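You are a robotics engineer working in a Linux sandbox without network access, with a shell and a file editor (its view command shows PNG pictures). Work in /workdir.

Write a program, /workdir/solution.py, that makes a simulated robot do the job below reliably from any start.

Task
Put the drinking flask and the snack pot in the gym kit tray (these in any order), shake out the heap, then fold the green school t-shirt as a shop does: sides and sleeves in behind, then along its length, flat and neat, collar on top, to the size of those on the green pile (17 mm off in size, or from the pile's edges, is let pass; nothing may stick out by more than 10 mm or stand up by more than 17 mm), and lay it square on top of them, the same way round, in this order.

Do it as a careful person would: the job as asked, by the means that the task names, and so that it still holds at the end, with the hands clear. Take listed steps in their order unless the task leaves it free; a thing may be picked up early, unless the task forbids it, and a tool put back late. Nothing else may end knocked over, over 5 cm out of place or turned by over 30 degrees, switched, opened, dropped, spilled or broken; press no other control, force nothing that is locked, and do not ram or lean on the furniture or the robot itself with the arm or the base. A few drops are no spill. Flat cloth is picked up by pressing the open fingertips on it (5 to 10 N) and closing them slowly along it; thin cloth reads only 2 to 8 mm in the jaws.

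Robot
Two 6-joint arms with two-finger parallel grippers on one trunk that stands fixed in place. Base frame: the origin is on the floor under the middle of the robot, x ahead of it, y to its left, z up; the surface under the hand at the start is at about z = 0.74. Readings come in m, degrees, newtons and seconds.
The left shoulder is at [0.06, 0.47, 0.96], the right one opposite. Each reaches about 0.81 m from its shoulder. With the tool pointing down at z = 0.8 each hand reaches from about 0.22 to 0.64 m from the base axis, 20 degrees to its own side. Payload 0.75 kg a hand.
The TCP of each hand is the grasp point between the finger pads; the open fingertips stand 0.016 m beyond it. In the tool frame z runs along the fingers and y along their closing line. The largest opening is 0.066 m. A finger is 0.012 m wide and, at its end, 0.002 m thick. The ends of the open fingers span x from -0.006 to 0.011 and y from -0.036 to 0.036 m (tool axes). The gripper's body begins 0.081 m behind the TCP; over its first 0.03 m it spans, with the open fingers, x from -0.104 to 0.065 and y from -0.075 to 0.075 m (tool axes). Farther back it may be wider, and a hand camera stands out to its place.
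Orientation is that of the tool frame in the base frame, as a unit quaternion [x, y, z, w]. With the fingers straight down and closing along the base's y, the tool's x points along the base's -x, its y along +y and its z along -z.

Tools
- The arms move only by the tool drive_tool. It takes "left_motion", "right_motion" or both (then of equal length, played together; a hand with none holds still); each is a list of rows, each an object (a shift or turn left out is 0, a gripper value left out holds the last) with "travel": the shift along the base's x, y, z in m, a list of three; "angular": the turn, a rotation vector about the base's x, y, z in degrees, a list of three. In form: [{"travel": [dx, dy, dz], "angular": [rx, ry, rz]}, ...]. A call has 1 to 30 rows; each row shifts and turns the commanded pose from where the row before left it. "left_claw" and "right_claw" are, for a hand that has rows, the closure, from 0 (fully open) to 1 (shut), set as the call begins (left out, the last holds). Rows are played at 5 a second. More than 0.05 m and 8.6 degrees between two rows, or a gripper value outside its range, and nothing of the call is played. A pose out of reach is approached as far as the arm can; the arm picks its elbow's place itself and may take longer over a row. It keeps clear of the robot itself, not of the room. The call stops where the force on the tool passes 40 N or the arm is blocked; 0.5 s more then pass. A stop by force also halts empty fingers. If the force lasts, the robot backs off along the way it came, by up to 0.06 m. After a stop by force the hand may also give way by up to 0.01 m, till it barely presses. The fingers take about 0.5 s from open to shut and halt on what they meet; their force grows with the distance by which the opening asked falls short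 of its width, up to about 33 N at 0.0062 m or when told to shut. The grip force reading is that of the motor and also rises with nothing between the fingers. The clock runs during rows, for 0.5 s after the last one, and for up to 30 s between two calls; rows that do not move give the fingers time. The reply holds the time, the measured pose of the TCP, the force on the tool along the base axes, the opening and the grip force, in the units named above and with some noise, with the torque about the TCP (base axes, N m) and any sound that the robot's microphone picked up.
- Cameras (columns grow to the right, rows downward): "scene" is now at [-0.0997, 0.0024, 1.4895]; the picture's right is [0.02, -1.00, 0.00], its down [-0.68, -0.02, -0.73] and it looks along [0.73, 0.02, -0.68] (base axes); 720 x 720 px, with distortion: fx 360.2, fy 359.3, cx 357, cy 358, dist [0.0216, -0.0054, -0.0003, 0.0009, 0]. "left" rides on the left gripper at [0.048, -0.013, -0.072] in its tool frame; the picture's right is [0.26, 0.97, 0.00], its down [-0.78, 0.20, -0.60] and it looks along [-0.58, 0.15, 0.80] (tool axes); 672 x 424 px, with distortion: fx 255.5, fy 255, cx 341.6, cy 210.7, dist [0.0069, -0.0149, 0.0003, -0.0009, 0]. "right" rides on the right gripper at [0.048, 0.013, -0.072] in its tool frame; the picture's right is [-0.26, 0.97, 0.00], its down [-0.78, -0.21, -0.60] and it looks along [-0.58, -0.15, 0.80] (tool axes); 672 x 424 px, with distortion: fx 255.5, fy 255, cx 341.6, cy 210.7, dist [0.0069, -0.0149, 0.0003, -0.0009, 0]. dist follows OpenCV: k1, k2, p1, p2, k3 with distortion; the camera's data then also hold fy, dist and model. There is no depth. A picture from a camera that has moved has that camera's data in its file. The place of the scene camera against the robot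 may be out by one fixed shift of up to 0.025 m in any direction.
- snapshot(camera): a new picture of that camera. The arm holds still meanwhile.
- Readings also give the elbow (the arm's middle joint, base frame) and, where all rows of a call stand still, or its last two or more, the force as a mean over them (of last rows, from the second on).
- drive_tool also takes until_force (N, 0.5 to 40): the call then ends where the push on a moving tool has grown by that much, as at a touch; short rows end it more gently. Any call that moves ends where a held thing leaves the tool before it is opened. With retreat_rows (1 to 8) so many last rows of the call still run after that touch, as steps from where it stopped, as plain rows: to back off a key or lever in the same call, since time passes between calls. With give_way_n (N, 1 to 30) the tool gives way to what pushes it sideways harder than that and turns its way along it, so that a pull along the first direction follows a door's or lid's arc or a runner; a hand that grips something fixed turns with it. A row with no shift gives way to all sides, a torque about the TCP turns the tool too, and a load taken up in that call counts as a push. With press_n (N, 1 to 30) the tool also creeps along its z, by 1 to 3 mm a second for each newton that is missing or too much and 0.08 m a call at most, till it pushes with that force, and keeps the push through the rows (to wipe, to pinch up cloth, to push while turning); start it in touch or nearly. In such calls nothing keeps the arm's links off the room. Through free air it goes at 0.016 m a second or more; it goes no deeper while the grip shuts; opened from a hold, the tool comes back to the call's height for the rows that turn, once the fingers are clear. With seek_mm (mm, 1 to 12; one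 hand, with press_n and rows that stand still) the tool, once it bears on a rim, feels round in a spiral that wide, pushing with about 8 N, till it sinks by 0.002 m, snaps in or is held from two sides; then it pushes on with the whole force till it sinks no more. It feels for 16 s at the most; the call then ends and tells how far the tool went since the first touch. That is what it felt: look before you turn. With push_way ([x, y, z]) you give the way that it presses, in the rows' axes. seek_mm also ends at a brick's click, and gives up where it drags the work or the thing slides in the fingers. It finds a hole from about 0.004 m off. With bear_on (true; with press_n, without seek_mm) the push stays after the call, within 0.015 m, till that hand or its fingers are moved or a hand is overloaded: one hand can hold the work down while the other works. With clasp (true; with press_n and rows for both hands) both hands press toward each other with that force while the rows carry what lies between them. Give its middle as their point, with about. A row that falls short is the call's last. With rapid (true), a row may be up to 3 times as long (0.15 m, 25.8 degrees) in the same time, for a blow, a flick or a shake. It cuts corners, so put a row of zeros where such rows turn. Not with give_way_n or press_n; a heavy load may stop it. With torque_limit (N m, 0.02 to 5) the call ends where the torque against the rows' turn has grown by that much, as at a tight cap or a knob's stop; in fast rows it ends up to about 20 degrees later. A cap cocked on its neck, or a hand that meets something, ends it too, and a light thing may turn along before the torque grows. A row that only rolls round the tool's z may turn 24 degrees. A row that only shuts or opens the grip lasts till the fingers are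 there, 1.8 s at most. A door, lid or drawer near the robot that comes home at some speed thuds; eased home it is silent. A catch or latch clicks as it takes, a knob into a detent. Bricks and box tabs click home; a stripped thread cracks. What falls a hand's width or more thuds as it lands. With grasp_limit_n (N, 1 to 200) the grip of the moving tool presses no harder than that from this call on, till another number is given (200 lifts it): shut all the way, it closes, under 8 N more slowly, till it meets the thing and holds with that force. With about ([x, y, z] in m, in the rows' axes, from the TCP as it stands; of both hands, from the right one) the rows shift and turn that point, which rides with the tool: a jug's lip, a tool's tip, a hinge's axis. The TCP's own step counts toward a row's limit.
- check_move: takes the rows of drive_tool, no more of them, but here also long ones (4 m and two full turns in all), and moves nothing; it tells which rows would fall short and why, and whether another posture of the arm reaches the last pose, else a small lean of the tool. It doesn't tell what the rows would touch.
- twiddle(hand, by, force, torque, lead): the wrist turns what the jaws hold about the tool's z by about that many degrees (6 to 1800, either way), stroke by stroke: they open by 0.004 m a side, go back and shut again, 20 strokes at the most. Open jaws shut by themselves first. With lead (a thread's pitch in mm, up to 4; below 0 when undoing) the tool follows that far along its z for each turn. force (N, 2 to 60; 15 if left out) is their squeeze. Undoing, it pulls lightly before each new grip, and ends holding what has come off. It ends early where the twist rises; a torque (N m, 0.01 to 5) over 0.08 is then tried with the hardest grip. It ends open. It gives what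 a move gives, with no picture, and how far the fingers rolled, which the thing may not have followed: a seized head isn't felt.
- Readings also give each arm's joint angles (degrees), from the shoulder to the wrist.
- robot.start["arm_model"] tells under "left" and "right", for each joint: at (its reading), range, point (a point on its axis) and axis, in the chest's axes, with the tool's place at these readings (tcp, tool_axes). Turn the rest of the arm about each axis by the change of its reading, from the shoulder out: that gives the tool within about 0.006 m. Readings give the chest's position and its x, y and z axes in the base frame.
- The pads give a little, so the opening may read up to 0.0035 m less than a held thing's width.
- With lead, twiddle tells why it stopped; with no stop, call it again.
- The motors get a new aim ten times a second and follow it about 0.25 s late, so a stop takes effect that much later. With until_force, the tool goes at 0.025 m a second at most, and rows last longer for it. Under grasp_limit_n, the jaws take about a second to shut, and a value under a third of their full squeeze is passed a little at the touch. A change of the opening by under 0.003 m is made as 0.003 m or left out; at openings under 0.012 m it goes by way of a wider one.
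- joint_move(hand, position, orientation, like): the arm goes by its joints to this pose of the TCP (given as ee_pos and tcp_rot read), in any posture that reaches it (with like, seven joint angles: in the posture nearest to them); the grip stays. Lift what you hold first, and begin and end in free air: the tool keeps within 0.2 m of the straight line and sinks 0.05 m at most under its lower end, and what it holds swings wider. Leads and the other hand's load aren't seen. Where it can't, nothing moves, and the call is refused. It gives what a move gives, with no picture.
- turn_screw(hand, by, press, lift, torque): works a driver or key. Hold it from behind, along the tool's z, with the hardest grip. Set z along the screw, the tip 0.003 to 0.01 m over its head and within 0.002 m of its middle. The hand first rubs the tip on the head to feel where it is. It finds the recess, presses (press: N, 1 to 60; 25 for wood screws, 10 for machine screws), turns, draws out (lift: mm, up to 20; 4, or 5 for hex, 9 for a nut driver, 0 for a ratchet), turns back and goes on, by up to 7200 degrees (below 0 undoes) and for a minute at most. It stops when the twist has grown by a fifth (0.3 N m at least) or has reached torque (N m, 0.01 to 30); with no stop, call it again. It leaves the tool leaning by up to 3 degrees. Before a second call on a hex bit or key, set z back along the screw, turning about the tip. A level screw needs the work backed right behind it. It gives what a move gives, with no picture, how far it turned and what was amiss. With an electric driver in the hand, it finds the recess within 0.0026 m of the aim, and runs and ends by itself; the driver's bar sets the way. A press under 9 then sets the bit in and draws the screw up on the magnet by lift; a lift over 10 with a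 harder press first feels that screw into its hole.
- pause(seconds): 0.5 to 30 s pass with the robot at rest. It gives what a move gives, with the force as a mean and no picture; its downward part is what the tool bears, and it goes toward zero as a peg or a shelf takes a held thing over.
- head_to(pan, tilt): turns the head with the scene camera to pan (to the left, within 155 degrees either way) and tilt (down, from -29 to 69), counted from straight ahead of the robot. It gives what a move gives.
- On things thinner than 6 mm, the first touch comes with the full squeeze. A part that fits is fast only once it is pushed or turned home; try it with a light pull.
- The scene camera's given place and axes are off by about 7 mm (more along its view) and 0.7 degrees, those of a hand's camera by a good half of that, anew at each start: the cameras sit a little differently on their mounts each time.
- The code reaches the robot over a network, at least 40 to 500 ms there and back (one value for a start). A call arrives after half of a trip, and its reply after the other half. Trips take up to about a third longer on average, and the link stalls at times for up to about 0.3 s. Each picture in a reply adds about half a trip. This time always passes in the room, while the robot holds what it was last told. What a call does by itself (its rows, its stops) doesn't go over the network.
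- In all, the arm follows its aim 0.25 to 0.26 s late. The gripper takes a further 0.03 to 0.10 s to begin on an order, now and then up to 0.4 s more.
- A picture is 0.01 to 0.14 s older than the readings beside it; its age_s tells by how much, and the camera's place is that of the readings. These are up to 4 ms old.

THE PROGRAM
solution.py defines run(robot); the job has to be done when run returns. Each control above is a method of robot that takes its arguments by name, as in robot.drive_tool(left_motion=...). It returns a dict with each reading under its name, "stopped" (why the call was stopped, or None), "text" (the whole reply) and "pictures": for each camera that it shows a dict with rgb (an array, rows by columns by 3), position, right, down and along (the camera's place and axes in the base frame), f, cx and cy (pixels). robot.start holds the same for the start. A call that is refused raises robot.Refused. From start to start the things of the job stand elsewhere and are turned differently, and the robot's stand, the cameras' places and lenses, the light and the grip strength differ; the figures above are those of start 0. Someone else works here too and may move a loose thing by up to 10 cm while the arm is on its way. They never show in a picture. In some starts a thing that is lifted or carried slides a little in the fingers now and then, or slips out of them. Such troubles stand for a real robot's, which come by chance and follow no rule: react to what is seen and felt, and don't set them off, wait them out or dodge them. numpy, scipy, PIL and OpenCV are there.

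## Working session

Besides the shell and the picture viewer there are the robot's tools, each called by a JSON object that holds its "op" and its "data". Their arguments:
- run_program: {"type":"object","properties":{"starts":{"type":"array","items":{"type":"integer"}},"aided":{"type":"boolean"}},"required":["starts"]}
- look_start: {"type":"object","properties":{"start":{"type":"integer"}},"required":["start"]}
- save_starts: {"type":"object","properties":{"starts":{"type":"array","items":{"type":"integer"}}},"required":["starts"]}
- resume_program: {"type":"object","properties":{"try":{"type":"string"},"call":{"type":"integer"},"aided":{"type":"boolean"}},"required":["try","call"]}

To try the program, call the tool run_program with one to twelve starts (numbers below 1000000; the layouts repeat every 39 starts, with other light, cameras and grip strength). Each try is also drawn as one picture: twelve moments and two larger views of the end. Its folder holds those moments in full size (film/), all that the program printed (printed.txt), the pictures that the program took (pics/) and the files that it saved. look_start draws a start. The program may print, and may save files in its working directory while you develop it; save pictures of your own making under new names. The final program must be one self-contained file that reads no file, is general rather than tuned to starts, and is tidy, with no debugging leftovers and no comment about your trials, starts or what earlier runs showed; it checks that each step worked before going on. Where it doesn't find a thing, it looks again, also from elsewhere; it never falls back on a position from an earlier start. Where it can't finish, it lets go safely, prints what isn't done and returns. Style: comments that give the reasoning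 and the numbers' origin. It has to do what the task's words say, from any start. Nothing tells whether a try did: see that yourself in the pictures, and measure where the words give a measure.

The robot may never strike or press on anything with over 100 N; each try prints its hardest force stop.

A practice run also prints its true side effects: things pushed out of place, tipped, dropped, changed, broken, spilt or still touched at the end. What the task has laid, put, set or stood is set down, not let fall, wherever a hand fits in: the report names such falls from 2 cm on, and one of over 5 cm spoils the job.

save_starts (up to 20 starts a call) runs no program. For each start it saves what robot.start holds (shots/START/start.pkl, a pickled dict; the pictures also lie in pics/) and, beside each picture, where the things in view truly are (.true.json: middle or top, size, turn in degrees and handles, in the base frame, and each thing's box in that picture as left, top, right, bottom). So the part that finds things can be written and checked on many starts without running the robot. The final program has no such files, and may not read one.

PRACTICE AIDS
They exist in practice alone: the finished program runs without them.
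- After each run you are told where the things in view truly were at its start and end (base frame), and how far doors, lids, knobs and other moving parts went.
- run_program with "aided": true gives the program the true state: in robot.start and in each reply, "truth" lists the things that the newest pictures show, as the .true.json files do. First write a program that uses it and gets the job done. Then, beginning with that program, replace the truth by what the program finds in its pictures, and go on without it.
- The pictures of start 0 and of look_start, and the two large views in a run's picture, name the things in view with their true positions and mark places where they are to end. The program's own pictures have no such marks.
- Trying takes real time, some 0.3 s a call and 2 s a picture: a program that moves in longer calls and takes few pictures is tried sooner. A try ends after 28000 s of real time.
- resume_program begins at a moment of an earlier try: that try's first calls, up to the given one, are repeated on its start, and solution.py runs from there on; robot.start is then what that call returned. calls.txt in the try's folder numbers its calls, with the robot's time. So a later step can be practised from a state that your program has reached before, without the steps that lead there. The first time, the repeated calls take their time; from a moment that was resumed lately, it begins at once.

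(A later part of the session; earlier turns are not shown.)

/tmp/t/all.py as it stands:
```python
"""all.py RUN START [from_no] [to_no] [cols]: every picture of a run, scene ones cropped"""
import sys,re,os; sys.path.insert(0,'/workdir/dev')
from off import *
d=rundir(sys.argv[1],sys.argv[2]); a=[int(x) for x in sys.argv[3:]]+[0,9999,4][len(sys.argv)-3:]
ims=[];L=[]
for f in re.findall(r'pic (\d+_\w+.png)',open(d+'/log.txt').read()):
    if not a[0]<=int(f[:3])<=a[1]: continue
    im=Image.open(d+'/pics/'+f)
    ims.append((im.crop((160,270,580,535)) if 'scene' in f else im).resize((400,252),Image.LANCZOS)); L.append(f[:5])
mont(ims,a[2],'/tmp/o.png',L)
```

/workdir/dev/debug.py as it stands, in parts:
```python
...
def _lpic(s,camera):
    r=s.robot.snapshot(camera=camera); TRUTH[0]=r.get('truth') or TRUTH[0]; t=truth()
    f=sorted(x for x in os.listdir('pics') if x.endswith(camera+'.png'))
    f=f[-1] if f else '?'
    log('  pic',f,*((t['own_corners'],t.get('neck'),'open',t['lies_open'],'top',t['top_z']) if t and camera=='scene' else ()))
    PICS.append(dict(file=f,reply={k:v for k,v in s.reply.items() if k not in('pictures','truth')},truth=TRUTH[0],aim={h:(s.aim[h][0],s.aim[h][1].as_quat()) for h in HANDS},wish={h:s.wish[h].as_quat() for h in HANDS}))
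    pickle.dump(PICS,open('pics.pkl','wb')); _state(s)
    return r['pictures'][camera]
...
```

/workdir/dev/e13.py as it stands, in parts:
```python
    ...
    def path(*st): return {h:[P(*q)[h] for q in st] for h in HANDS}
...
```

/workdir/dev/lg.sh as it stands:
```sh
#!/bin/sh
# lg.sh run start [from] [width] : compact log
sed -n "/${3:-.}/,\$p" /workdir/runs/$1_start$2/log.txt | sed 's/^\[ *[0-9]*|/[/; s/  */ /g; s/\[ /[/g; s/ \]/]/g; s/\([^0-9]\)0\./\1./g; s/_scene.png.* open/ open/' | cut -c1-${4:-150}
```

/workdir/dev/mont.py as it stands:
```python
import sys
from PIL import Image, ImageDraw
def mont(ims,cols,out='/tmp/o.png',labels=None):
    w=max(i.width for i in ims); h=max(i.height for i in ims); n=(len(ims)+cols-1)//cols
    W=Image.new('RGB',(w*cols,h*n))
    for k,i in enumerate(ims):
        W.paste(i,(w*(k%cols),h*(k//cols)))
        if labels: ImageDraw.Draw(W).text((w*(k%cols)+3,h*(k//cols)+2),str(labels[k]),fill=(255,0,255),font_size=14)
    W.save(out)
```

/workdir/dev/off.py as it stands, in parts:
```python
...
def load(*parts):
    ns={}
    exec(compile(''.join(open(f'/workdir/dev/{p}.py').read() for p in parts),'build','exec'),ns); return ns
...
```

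{"op": "resume_program", "data": {"try": "018_start43", "call": 101, "aided": true}}

```text
start 43: the program ran to its end; ended at 250 s after 43 calls; force stops 0; side effects: none; picture: runs/023_start43/film.png
truly, at the start (base frame, m): drinking flask middle [0.646, -0.21, 0.797], turned -85.0 degrees; gym tray top [0.614, -0.34, 0.75], turned -85.0 degrees; snack pot middle [0.558, -0.217, 0.762], turned -85.0 degrees; green school t-shirt middle [0.463, 0.159, 0.772], its own corners (two of the hem, then the upper outer ends) [[0.384, 0.155, 0.741], [0.456, 0.163, 0.741], [0.512, 0.061, 0.741], [0.408, 0.236, 0.741]], the middle of its top edge [0.547, 0.137, 0.745], 20% lying open; folded green t-shirt middle [0.373, -0.312, 0.777], turned -84.0 degrees; folded green t-shirt middle [0.385, -0.304, 0.756], turned -87.0 degrees; pile board middle [0.473, -0.299, 0.743], turned -85.0 degrees; gym kit tray middle [0.614, -0.34, 0.761], turned -85.0 degrees
truly, at the end (base frame, m): drinking flask middle [0.648, -0.31, 0.801], turned -85.0 degrees; gym tray top [0.614, -0.34, 0.75], turned -85.0 degrees; snack pot middle [0.598, -0.351, 0.766], turned -85.0 degrees; green school t-shirt middle [0.356, -0.312, 0.803], its own corners (two of the hem, then the upper outer ends) [[0.475, -0.25, 0.799], [0.47, -0.327, 0.794], [0.364, -0.267, 0.815], [0.313, -0.266, 0.803]], the middle of its top edge [0.445, -0.305, 0.802], 25% lying open; folded green t-shirt middle [0.385, -0.305, 0.756], turned -87.0 degrees; folded green t-shirt middle [0.374, -0.326, 0.777], turned -82.0 degrees; pile board middle [0.473, -0.299, 0.743], turned -85.0 degrees; gym kit tray middle [0.614, -0.34, 0.761], turned -85.0 degrees
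```

```bash
cd /workdir; dev/lg.sh 023 43 . 150 | grep -v '_left\|_right\|let_go'; python3 /tmp/t/all.py 023 43
```

```text
resume at 187.7 ['arm_model', 'chest axes', 'chest position', 'clock']
 pic 130 open .47 top .772
STRIP [-.098 -.434] [.321 -.265] [.418 .169]
[190.8] turn_strip L [.346 .239 .786] e=[-1 0 6] l=9 F=[0 -1 3] w=.0 R [.349 -.011 .784] e=[0 -1 4] l=10 F=[1 2 3] w=.0
[192.0] turn_strip L [.347 .239 .753] e=[-1 -1 5] l=9 F=[0 -1 4] w=.0 R [.35 -.011 .753] e=[0 -2 3] l=11 F=[1 2 4] w=.0
[193.4] turn_strip L [.347 .239 .748] e=[-1 -1 0] l=9 F=[0 -1 4] w=.0 R [.35 -.011 .744] e=[0 -2 -6] l=10 F=[-2 -2 4] w=.0
[200.1] turn_strip L [.349 -.033 .744] e=[3 3 -1] l=11 F=[-5 11 6] w=.0 R [.591 -.018 .746] e=[-3 5 5] l=31 F=[-12 -8 8] w=.0
 pic 136 open .46 top .771
[203.8] turn_strip L [.329 .218 .894] e=[-1 -2 -6] l=14 F=[6 -6 -3] w=.0 R [.33 -.28 .9] e=[0 0 0] l=15 F=[6 4 -1] w=.0
 pic 138 open .47 top .771
STRIP [.25 -.134] [.67 .034] [.42 .168] [-.124 .027]
[206.1] press_shut L [.277 .023 .779] e=[-3 -1 -1] l=24 F=[0 -1 3] w=40.1 R [.284 -.093 .785] e=[-2 -1 5] l=24 F=[0 1 4] w=40.1
[207.3] press_shut L [.279 .025 .751] e=[-3 0 -2] l=24 F=[0 1 5] w=40.1 R [.283 -.094 .75] e=[-4 -4 2] l=24 F=[-4 -4 4] w=40.1
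[209.1] press_shut L [.281 .022 .745] e=[-1 -3 -8] l=25 F=[-4 7 12] w=39.6 R [.286 -.09 .746] e=[-1 0 -1] l=25 F=[-4 -5 10] w=39.6
[211.1] press_shut L [.285 .023 .745] e=[2 -2 -8] l=25 F=[-1 3 10] w=3.8 R [.288 -.091 .746] e=[1 -1 -2] l=25 F=[-3 -3 8] w=4.3
[213.9] fold_over L [.238 .026 .917] e=[-1 3 -13] l=23 F=[1 -2 -6] w=3.6 R [.244 -.1 .924] e=[-2 -5 -6] l=23 F=[2 2 -6] w=4.1
 pic 146 open .36 top .943
[216.1] fold_over L [.365 .033 .848] e=[-4 2 -2] l=23 F=[-7 6 2] w=3.6 R [.371 -.092 .852] e=[-5 -3 2] l=24 F=[-6 -5 2] w=4.1
 pic 148 open .29 top .87
[218.5] fold_over L [.455 .035 .759] e=[-7 0 -1] l=24 F=[-10 7 4] w=3.8 R [.463 -.085 .762] e=[-5 -1 2] l=24 F=[-10 -5 4] w=4.1
 pic 150 open .26 top .79
[223.3] fold_over L [.33 .222 .898] e=[0 -2 -2] l=24 F=[6 -4 -3] w=17.8 R [.332 -.291 .902] e=[2 1 2] l=24 F=[8 4 -2] w=18.0
 pic 153 open .26 top .792
PACKET [.314 -.135] [.526 .036] [.212 .172] [-.132 .033]
[226.8] press_shut R [.422 -.101 .785] e=[1 -2 5] l=12 F=[1 1 4] w=46.1
[228.0] press_shut R [.422 -.1 .759] e=[2 -4 5] l=12 F=[2 0 4] w=46.1
[229.8] press_shut R [.422 -.099 .745] e=[2 -3 -10] l=12 F=[-2 -4 12] w=46.3
[235.4] press_shut R [.422 -.095 .745] e=[2 1 -9] l=13 F=[-2 -2 9] w=7.7
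 pic 160 open .25 top .789
[239.3] drag_on R [.355 -.194 .835] e=[-1 -1 -5] l=34 F=[7 5 -6] w=7.2 L [.418 .162 .899] e=[-2 2 -1] l=25 F=[-7 5 0] w=65.8
 pic 162 open .2 top .859
[241.1] drag_on R [.36 -.253 .834] e=[-1 0 -1] l=40 F=[6 2 -4] w=7.2
 pic 165 open .21 top .856
[243.1] drag_on R [.367 -.312 .814] e=[-1 1 4] l=45 F=[-1 2 4] w=7.2
 pic 168 open .22 top .841
[244.8] drag_on R [.374 -.385 .802] e=[-2 2 4] l=46 F=[-5 1 3] w=7.2
 pic 170 open .25 top .838
[249.2] drag_on R [.304 -.55 .992] e=[4 0 2] l=1 F=[7 -4 1] w=30.2 L [.376 -.018 .856] e=[-4 2 -4] l=34 F=[-6 7 3] w=65.8
 pic 173 open .25 top .837
```

View /tmp/o.png

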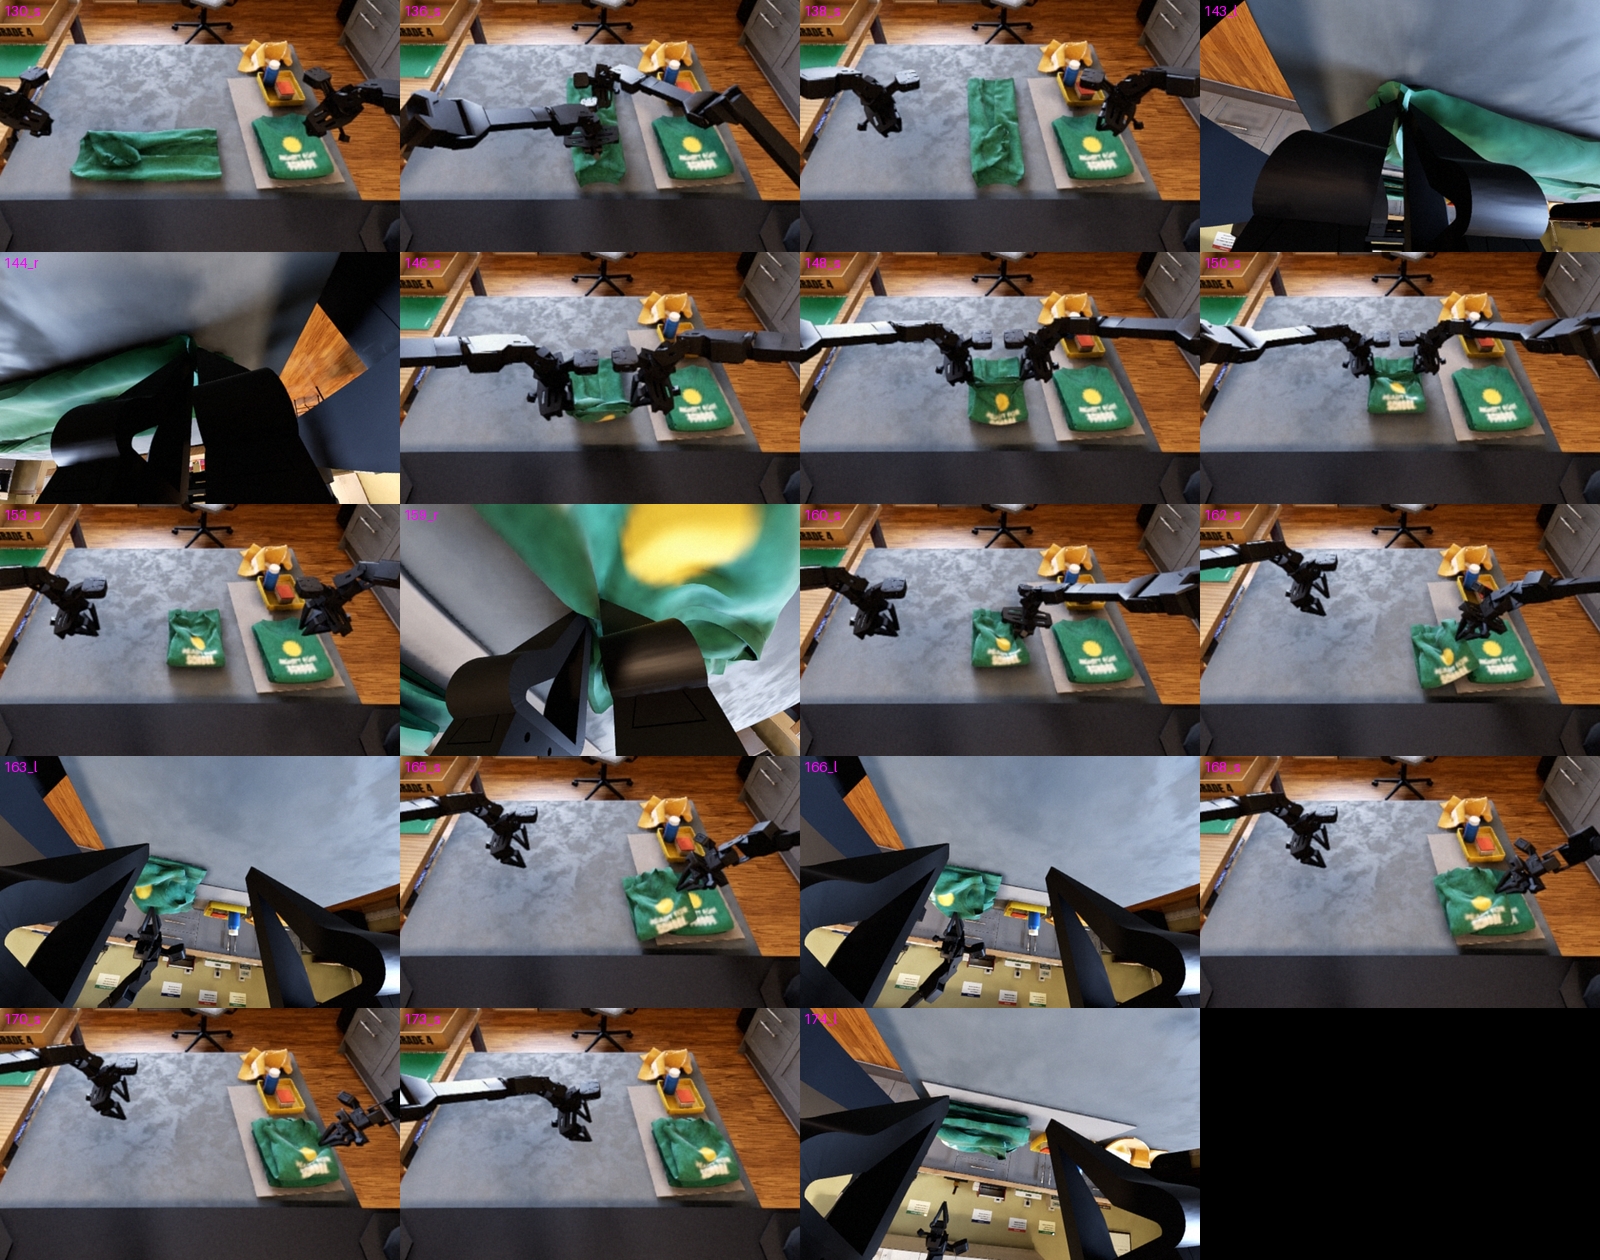

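```bash
cd /workdir; python3 - <<'E'
import sys; sys.path.insert(0,'dev')
from off import *
ims=[];L=[]
for r,f,box in (('023','138',(315,340,455,480)),('023','148',(315,350,435,470)),('023','150',(315,350,435,470)),('023','153',(315,350,435,470)),('023','160',(315,350,435,470)),('023','165',(385,370,535,520)),('023','170',(405,365,555,515)),('023','173',(405,365,555,515))):
    ims.append(Image.open(f'runs/{r}_start43/pics/{f}_scene.png').crop(box).resize((384,384),Image.LANCZOS).point(lambda v:255*(v/255)**.8)); L.append(r+' '+f)
mont(ims,4,'/tmp/o.png',L)
import pickle
for p in pickle.load(open('runs/023_start43/pics.pkl','rb')):
    t=[t for t in p['truth'] if t['name'].startswith('green')]; q=[t['centre'] for t in p['truth'] if t['name'].startswith('folded') and t['centre'][2]>.77]
    if t and 'scene' in p['file']: print(p['file'][:3],str([t[0]['own_corners'],t[0]['neck'],q]).replace(' ','').replace('0.','.'))
print(t[0]['corners'])
E
```

```text
130 [[[.402,-.095,.752],[.331,-.098,.747],[.413,.228,.763],[.32,.213,.762]],[.356,.325,.742],[[.373,-.312,.777]]]
136 [[[.681,.035,.751],[.678,-.042,.747],[.354,.033,.762],[.379,-.06,.761]],[.263,-.032,.743],[[.373,-.312,.777]]]
138 [[[.677,.031,.752],[.675,-.045,.747],[.352,.037,.761],[.374,-.058,.761]],[.259,-.026,.743],[[.373,-.312,.777]]]
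146 [[[.533,.023,.753],[.536,-.052,.748],[.259,.024,.871],[.296,-.017,.831]],[.226,-.032,.93],[[.373,-.312,.777]]]
148 [[[.532,.023,.753],[.536,-.052,.748],[.364,.012,.809],[.359,.017,.757]],[.353,-.025,.859],[[.373,-.312,.777]]]
150 [[[.536,.022,.754],[.539,-.052,.747],[.424,.016,.764],[.375,.02,.756]],[.45,-.018,.776],[[.373,-.312,.777]]]
153 [[[.535,.021,.753],[.538,-.053,.747],[.421,.018,.77],[.373,.021,.756]],[.497,-.009,.757],[[.373,-.312,.777]]]
160 [[[.536,.006,.754],[.537,-.07,.748],[.42,.006,.769],[.372,.009,.756]],[.496,-.024,.747],[[.373,-.312,.777]]]
162 [[[.468,-.122,.752],[.462,-.191,.782],[.353,-.12,.77],[.306,-.125,.756]],[.427,-.158,.767],[[.373,-.312,.777]]]
165 [[[.468,-.16,.756],[.462,-.216,.792],[.353,-.163,.771],[.305,-.17,.758]],[.433,-.19,.786],[[.373,-.312,.777]]]
168 [[[.471,-.191,.772],[.466,-.259,.792],[.357,-.195,.785],[.309,-.204,.769]],[.439,-.231,.802],[[.374,-.316,.777]]]
170 [[[.475,-.25,.799],[.47,-.327,.794],[.364,-.267,.815],[.314,-.266,.804]],[.445,-.307,.802],[[.374,-.326,.777]]]
173 [[[.475,-.25,.799],[.47,-.327,.794],[.364,-.267,.815],[.313,-.266,.803]],[.445,-.305,.802],[[.374,-.326,.777]]]
[[0.265, -0.239, 0.808], [0.281, -0.408, 0.805], [0.449, -0.386, 0.818], [0.469, -0.209, 0.777]]
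```

View /tmp/o.png

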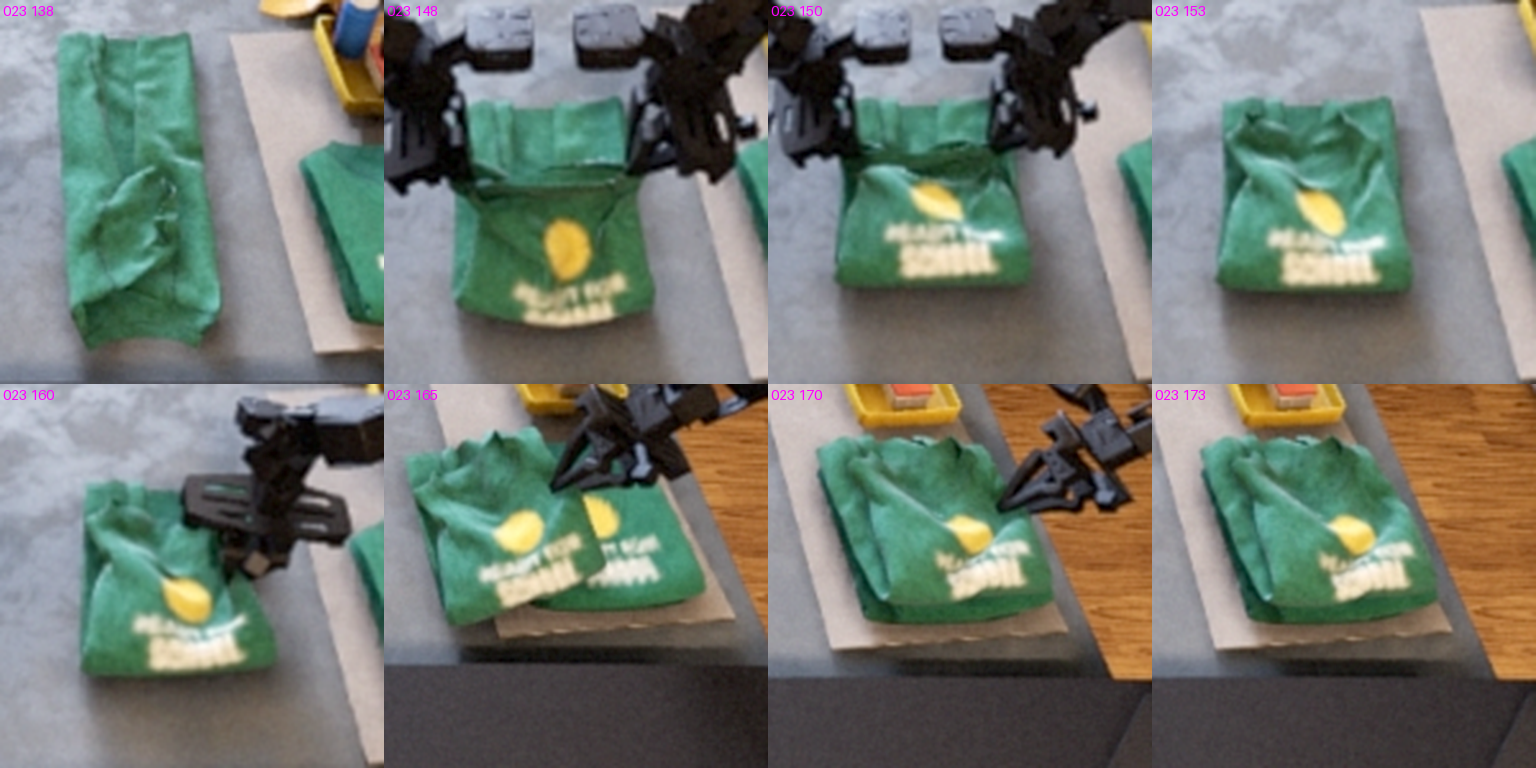

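```bash
cd /workdir; ls; ls dev runs; wc -l dev/*.py; cat dev/build.sh dev/lg.sh
```

```text
dev
pics
runs
shots
solution.py
start0
dev:
bench.py
build.sh
cam.py
camera.py
cloth.py
debug.py
e10.py
e11.py
e12.py
e13.py
e14.py
e15.py
e16.py
e17.py
e2.py
e3.py
e4.py
e5.py
e6.py
e7.py
e8.py
e9.py
fake.py
handle.py
lg.sh
lib0.py
mont.py
motion.py
off.py
sheet.py
stow.py
t_cal.py
t_col.py
t_th.py
things.py

runs:
003_start0
004_start0
004_start1
004_start3
005_start0
005_start1
005_start10
005_start11
005_start16
005_start3
005_start4
005_start5
005_start6
005_start7
005_start8
005_start9
006_start0
006_start11
006_start2
006_start4
006_start5
006_start8
007_start12
007_start13
007_start14
007_start15
007_start17
007_start18
007_start19
007_start20
007_start21
007_start22
007_start33
007_start35
008_start39
008_start40
008_start42
008_start43
008_start51
008_start53
008_start58
008_start74
009_start40
010_start39
011_start0
012_start39
012_start40
012_start42
012_start43
012_start58
012_start74
013_start40
014_start40
015_start40
015_start43
016_start43
017_start43
018_start43
019_start43
020_start43
021_start43
022_start43
023_start43
    85 dev/bench.py
    23 dev/cam.py
    97 dev/camera.py
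   134 dev/cloth.py
    61 dev/debug.py
   150 dev/e10.py
   151 dev/e11.py
   100 dev/e12.py
   136 dev/e13.py
   152 dev/e14.py
   135 dev/e15.py
   141 dev/e16.py
   158 dev/e17.py
    24 dev/e2.py
    30 dev/e3.py
    15 dev/e4.py
     5 dev/e5.py
    54 dev/e6.py
    24 dev/e7.py
    85 dev/e8.py
    14 dev/e9.py
    24 dev/fake.py
   102 dev/handle.py
   141 dev/lib0.py
     9 dev/mont.py
   198 dev/motion.py
    27 dev/off.py
    11 dev/sheet.py
   121 dev/stow.py
    25 dev/t_cal.py
    29 dev/t_col.py
    22 dev/t_th.py
   106 dev/things.py
  2589 total
#!/bin/sh
# usage: build.sh part part ...
cd /workdir; : > solution.py
for p in "$@"; do cat dev/$p.py >> solution.py; done
python3 -m py_compile solution.py && rm -rf __pycache__
#!/bin/sh
# lg.sh run start [from] [width] : compact log
sed -n "/${3:-.}/,\$p" /workdir/runs/$1_start$2/log.txt | sed 's/^\[ *[0-9]*|/[/; s/  */ /g; s/\[ /[/g; s/ \]/]/g; s/\([^0-9]\)0\./\1./g; s/_scene.png.* open/ open/' | cut -c1-${4:-150}
```

```bash
cd /workdir/dev; cat motion.py camera.py
```

```text
import math

import cv2
import numpy as np
from scipy import ndimage, optimize
from scipy.spatial.transform import Rotation

# ----------------------------------------------------------------------------------------------
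# The arms
# ----------------------------------------------------------------------------------------------
HANDS = ("left", "right")
SIDE = {"left": 1.0, "right": -1.0}
SHOULDER = {hand: np.array([0.06, 0.47 * SIDE[hand], 0.96]) for hand in HANDS}
UPPER_ARM, FOREARM, WRIST_TO_TCP = 0.3059, 0.300, 0.200     # link lengths from arm_model
TCP_TO_TIP = 0.016
TABLE = 0.74
UP = np.array([0.0, 0.0, 1.0])
FINGERS_DOWN = Rotation.from_quat([0, 1, 0, 0])


class Trouble(Exception):
    """A step went wrong in a way that its caller has to deal with."""


def unit(v):
    return np.asarray(v, float) / max(np.linalg.norm(v), 1e-9)


def way(degrees):
    return np.array([math.cos(math.radians(degrees)), math.sin(math.radians(degrees))])


def bearing(v):
    return math.degrees(math.atan2(v[1], v[0]))


def wrap(degrees, period=360.0):
    return (degrees + period / 2) % period - period / 2


def at(xy, height):
    """The point so high above the table."""
    return np.array([xy[0], xy[1], TABLE + height])


def leaning(lean, towards):
    """The turn that swings hanging fingers by `lean` degrees towards that bearing."""
    return Rotation.from_rotvec([*(way(towards - 90) * lean), 0], degrees=True)


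def tool(yaw=0.0, lean=0.0, towards=None):
    """Fingers down, closing across the bearing `yaw`, then leant (by default towards `yaw`)."""
    return (leaning(lean, yaw if towards is None else towards)
            * Rotation.from_euler("z", yaw, degrees=True) * FINGERS_DOWN)


def yaw_of(turn):
    return bearing(turn.apply((0, 1, 0))) - 90


def outwards(hand, point):
    return bearing(np.asarray(point)[:2] - SHOULDER[hand][:2])


def reachable(hand, tip, turn):
    """Inverse kinematics, keeping off the joints' ends and the two singular postures."""
    axes = turn.as_matrix()
    wrist = tip - axes[:, 2] * (WRIST_TO_TCP + TCP_TO_TIP) - SHOULDER[hand]
    span = np.linalg.norm(wrist)
    # Close to full stretch (0.606 m) the joints' friction reads as tens of newtons at the tool.
    if not 0.2 < span < 0.588:
        return False
    rise = math.atan2(math.hypot(wrist[0], wrist[1]), wrist[2])
    upper = rise - math.acos((UPPER_ARM ** 2 + span ** 2 - FOREARM ** 2) / (2 * UPPER_ARM * span))
    fore = rise + math.acos((FOREARM ** 2 + span ** 2 - UPPER_ARM ** 2) / (2 * FOREARM * span))
    forearm = Rotation.from_euler("ZY", [math.atan2(wrist[1], wrist[0]), fore])
    local = forearm.inv() * turn
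    if local.apply(UP)[2] > math.cos(math.radians(14)):
        return False
    roll, pitch, spin = local.as_euler("ZYZ", degrees=True)
    # The upper arm stands 11.3 degrees ahead of the shoulder's reading, which ends at 70.
    return math.degrees(upper) - 11.3 < 68 and pitch < 122 and abs(roll) < 130 and abs(spin) < 168


def within_reach(hand, tip, turn):
    """`turn`, leant from or to the shoulder by as little as lets the arm get there; else None."""
    towards = outwards(hand, tip)
    for lean in sorted(range(-40, 111, 5), key=abs):
        if reachable(hand, tip, leaning(lean, towards) * turn):
            short = lean - 5 * np.sign(lean)
            while abs(lean - short) > 0.3:
                middle = (short + lean) / 2
                if reachable(hand, tip, leaning(middle, towards) * turn):
                    lean = middle
                else:
                    short = middle
            return leaning(lean, towards) * turn
    return None


def blend(first, second, share):
    return Rotation.from_rotvec((second * first.inv()).as_rotvec() * share) * first


class Arms:
    """Moves the fingertips through way points. A way point is (tip, turn); None keeps either."""

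    def __init__(self, robot):
        self.robot = robot
        self.reply = robot.start if "left_ee_pos" in robot.start else robot.pause(seconds=0.5)
        self.aim, self.wish = {}, {}
        self.offset = {hand: np.zeros(3) for hand in HANDS}     # from the readings to the truth
        for hand in HANDS:
            self.take_over(hand)

    def take_over(self, hand):
        """After a stop the robot's commanded pose is the measured one."""
        self.aim[hand] = (self.tip(hand), self.turn(hand))
        self.wish[hand] = self.turn(hand)

    def turn(self, hand):
        return Rotation.from_quat(self.reply[hand + "_tcp_rot"])

    def tip(self, hand):
        return self.reply[hand + "_ee_pos"] + self.offset[hand] + self.turn(hand).apply(UP) * TCP_TO_TIP

    def opening(self, hand):
        return self.reply[hand + "_width"]

    def plan(self, paths, speed, rows, rapid):
        """The poses of all rows, five a second; the hands pass their way points together."""
        factor = 3 if rapid else 1
        longest, widest = min(speed * 0.2, 0.046 * factor), 8.4 * factor
        poses = {hand: [self.aim[hand]] for hand in paths}
        wish = {hand: self.wish[hand] for hand in paths}
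        for leg in range(max(map(len, paths.values()))):
            ends = {}
            for hand, path in paths.items():
                tip, turn = path[leg] if leg < len(path) else (None, None)
                ends[hand] = (poses[hand][-1][0] if tip is None else np.asarray(tip, float),
                              wish[hand] if turn is None else turn)
            count = max(rows[leg] if leg < len(rows) else 1, *(
                math.ceil(np.linalg.norm(ends[hand][0] - poses[hand][-1][0]) / longest - 1e-6)
                for hand in paths))
            while True:
                steps = {hand: self.leg(hand, poses[hand][-1][0], wish[hand], *ends[hand], count)
                         for hand in paths}
                sharpest = max(math.degrees((b[1] * a[1].inv()).magnitude()) for hand in paths
                               for a, b in zip([poses[hand][-1]] + steps[hand], steps[hand]))
                if sharpest <= widest:
                    break
                count = math.ceil(count * min(sharpest / widest, 30) + 0.01)
                if count > 120:
                    raise Trouble("no smooth way for the wrist")
            for hand in paths:
                poses[hand] += steps[hand]
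                wish[hand] = ends[hand][1]
        return poses, wish

    def leg(self, hand, tip, turn, end_tip, end_turn, count):
        steps = []
        for share in np.arange(1, count + 1) / count:
            point = tip + (end_tip - tip) * share
            pose = within_reach(hand, point, blend(turn, end_turn, share))
            if pose is None:
                raise Trouble(f"the {hand} hand cannot reach {np.round(point, 3)}")
            steps.append((point, pose))
        return steps

    def move(self, paths, speed=0.23, rows=(), claw=None, **options):
        """Plays the paths ({hand: way points}); `rows` are the least rows for each leg.
        Returns why the robot stopped short, or None."""
        poses, wish = self.plan(paths, speed, rows, options.get("rapid", False))
        motions = {}
        for hand in paths:
            tcp = [tip - turn.apply(UP) * TCP_TO_TIP for tip, turn in poses[hand]]
            turns = [turn for _, turn in poses[hand]]
            motions[hand] = [
                {"travel": (tcp[i + 1] - tcp[i]).tolist(),
                 "angular": (turns[i + 1] * turns[i].inv()).as_rotvec(degrees=True).tolist()}
                for i in range(len(tcp) - 1)]
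            closure = claw.get(hand) if isinstance(claw, dict) else claw
            if closure is not None:
                options[hand + "_claw"] = closure
        for first in range(0, len(motions[hand]), 30):
            self.reply = self.robot.drive_tool(
                **{hand + "_motion": motions[hand][first:first + 30] for hand in paths}, **options)
            stop = self.reply["stopped"] or ("out of reach" if "out of reach" in self.reply["text"] else None)
            if stop:
                for hand in paths:
                    self.take_over(hand)
                return stop
        for hand in paths:
            self.aim[hand], self.wish[hand] = poses[hand][-1], wish[hand]
        return None

    def picture(self, camera):
        return self.robot.snapshot(camera=camera)["pictures"][camera]


# ----------------------------------------------------------------------------------------------
# The cameras
# ----------------------------------------------------------------------------------------------
class View:
    """A picture with its camera. `fix` corrects the camera's place (m) and its aim (rad)."""

    def __init__(self, picture, fix=(0.0,) * 6):
        self.picture = picture
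        self.rgb = picture["rgb"]
        self.place = np.array(picture["position"], float) + fix[:3]
        given = Rotation.from_matrix(np.array([picture[key] for key in ("right", "down", "along")]).T)
        self.axes = (Rotation.from_rotvec(fix[3:]) * given).as_matrix()
        self.focal = np.array([picture["f"], picture.get("fy", picture["f"])])
        self.centre = np.array([picture["cx"], picture["cy"]])
        self.dist = np.array(picture.get("dist", np.zeros(5)), float)

    def pixel(self, points):
        local = (np.asarray(points, float) - self.place) @ self.axes
        depth = np.maximum(local[..., 2], 1e-3)
        x, y = local[..., 0] / depth, local[..., 1] / depth
        k1, k2, p1, p2, k3 = self.dist
        square = np.minimum(x * x + y * y, 3.0)     # the lens model holds inside the picture only
        radial = 1 + square * (k1 + square * (k2 + square * k3))
        return np.stack([x * radial + 2 * p1 * x * y + p2 * (square + 2 * x * x),
                         y * radial + 2 * p2 * x * y + p1 * (square + 2 * y * y)], -1) * self.focal + self.centre

    def ray(self, pixels):
        flat = ((np.asarray(pixels, float) - self.centre) / self.focal).reshape(-1, 1, 2)
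        flat = cv2.undistortPoints(flat, np.eye(3), self.dist).reshape(-1, 2)
        return (np.c_[flat, np.ones(len(flat))] @ self.axes.T).reshape(*np.shape(pixels)[:-1], 3)

    def on_plane(self, pixels, height):
        """x and y of what these pixels show, if it is so high above the table."""
        rays = self.ray(pixels)
        return self.place[:2] + rays[..., :2] * (TABLE + height - self.place[2]) / rays[..., 2:]

    def sample(self, image, points):
        pixels = self.pixel(points).astype(np.float32)
        return cv2.remap(image, pixels[..., 0], pixels[..., 1], cv2.INTER_LINEAR)


def finger_fit(view, tip, turn, opening, side, shifts):
    """How well one open finger, a dark wedge against the table, fits at each shift in the picture."""
    def darkness(along, beyond):
        along, beyond = np.broadcast_arrays(np.atleast_1d(along), beyond)
        points = tip + turn.apply(np.c_[np.full(along.size, FINGER_EDGE), side * (opening / 2 + beyond), along])
        spots = view.pixel(points)[None] + shifts[:, None]
        return ndimage.map_coordinates(dark, [spots[..., 1], spots[..., 0]], order=1).mean(1)

    grey = cv2.cvtColor(view.rgb, cv2.COLOR_RGB2GRAY).astype(np.float32)
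    column, row = np.round(view.pixel(tip)).astype(int)
    bright = np.percentile(grey[max(row - 30, 0):row + 30, max(column - 40, 0):column + 40], 70)
    dark = np.clip((0.85 - grey / bright) / 0.65, 0, 1)
    back = np.linspace(0.002, 0.022, 6)
    beside = darkness(-back[:4], -0.006) + darkness(-back[:3], 0.010 + 0.6 * back[:3])
    return darkness(-back, 0.001 + 0.2 * back) - beside / 3 - darkness(0.005, np.array([-0.002, 0.001, 0.004])) / 2


FINGER_EDGE = 0.006     # tool x of the finger's edge that faces the head: half its width


def square(reach, step):
    steps = np.arange(-reach, reach + step / 2, step)
    return np.stack(np.meshgrid(steps, steps), -1).reshape(-1, 2)


def see_fingertips(shots):
    """For each shot (hand, view, tip, turn, opening) that shows both fingers: the hand, the point
    between their ends and its pixel. All are off by about the same shift, that of the camera."""
    shifts = square(30, 1.0)                        # 25 mm, 7 mm and 0.7 degrees, with room to spare
    fits = [ndimage.maximum_filter(finger_fit(*shot[1:], side, shifts).reshape(61, 61), 5)
            for shot in shots for side in (1, -1)]
    shifts = shifts[np.argmax(ndimage.gaussian_filter(sum(fits), 1))] + square(5, 0.25)
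    found = []
    for hand, view, tip, turn, opening in shots:
        fits = np.array([finger_fit(view, tip, turn, opening, side, shifts) for side in (1, -1)])
        if fits.max(1).min() > 0.35:
            point = tip + turn.apply((FINGER_EDGE, 0, 0))
            found.append((hand, point, view.pixel(point) + shifts[fits.argmax(1)].mean(0)))
    return found


def fit_camera(picture, sightings):
    """The correction of the head camera, and of each arm's readings, that puts the fingertips where
    they were seen. Also gives by how many pixels each sighting is missed."""
    hands, points, pixels = (np.array(part) for part in zip(*sightings))
    likely = np.array([0.016] * 3 + [math.radians(0.7)] * 3 + [0.004] * 4)

    def misses(fix):
        offsets = np.where((hands == "left")[:, None], [*fix[6:8], 0], [*fix[8:], 0])
        return View(picture, fix[:6]).pixel(points + offsets) - pixels

    fix = optimize.least_squares(lambda fix: np.r_[misses(fix).ravel(), fix / likely * 0.7], np.zeros(10),
                                 x_scale=likely, loss="soft_l1", f_scale=1.5).x
    return fix[:6], {"left": np.r_[fix[6:8], 0], "right": np.r_[fix[8:], 0]}, np.linalg.norm(misses(fix), axis=1)
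```

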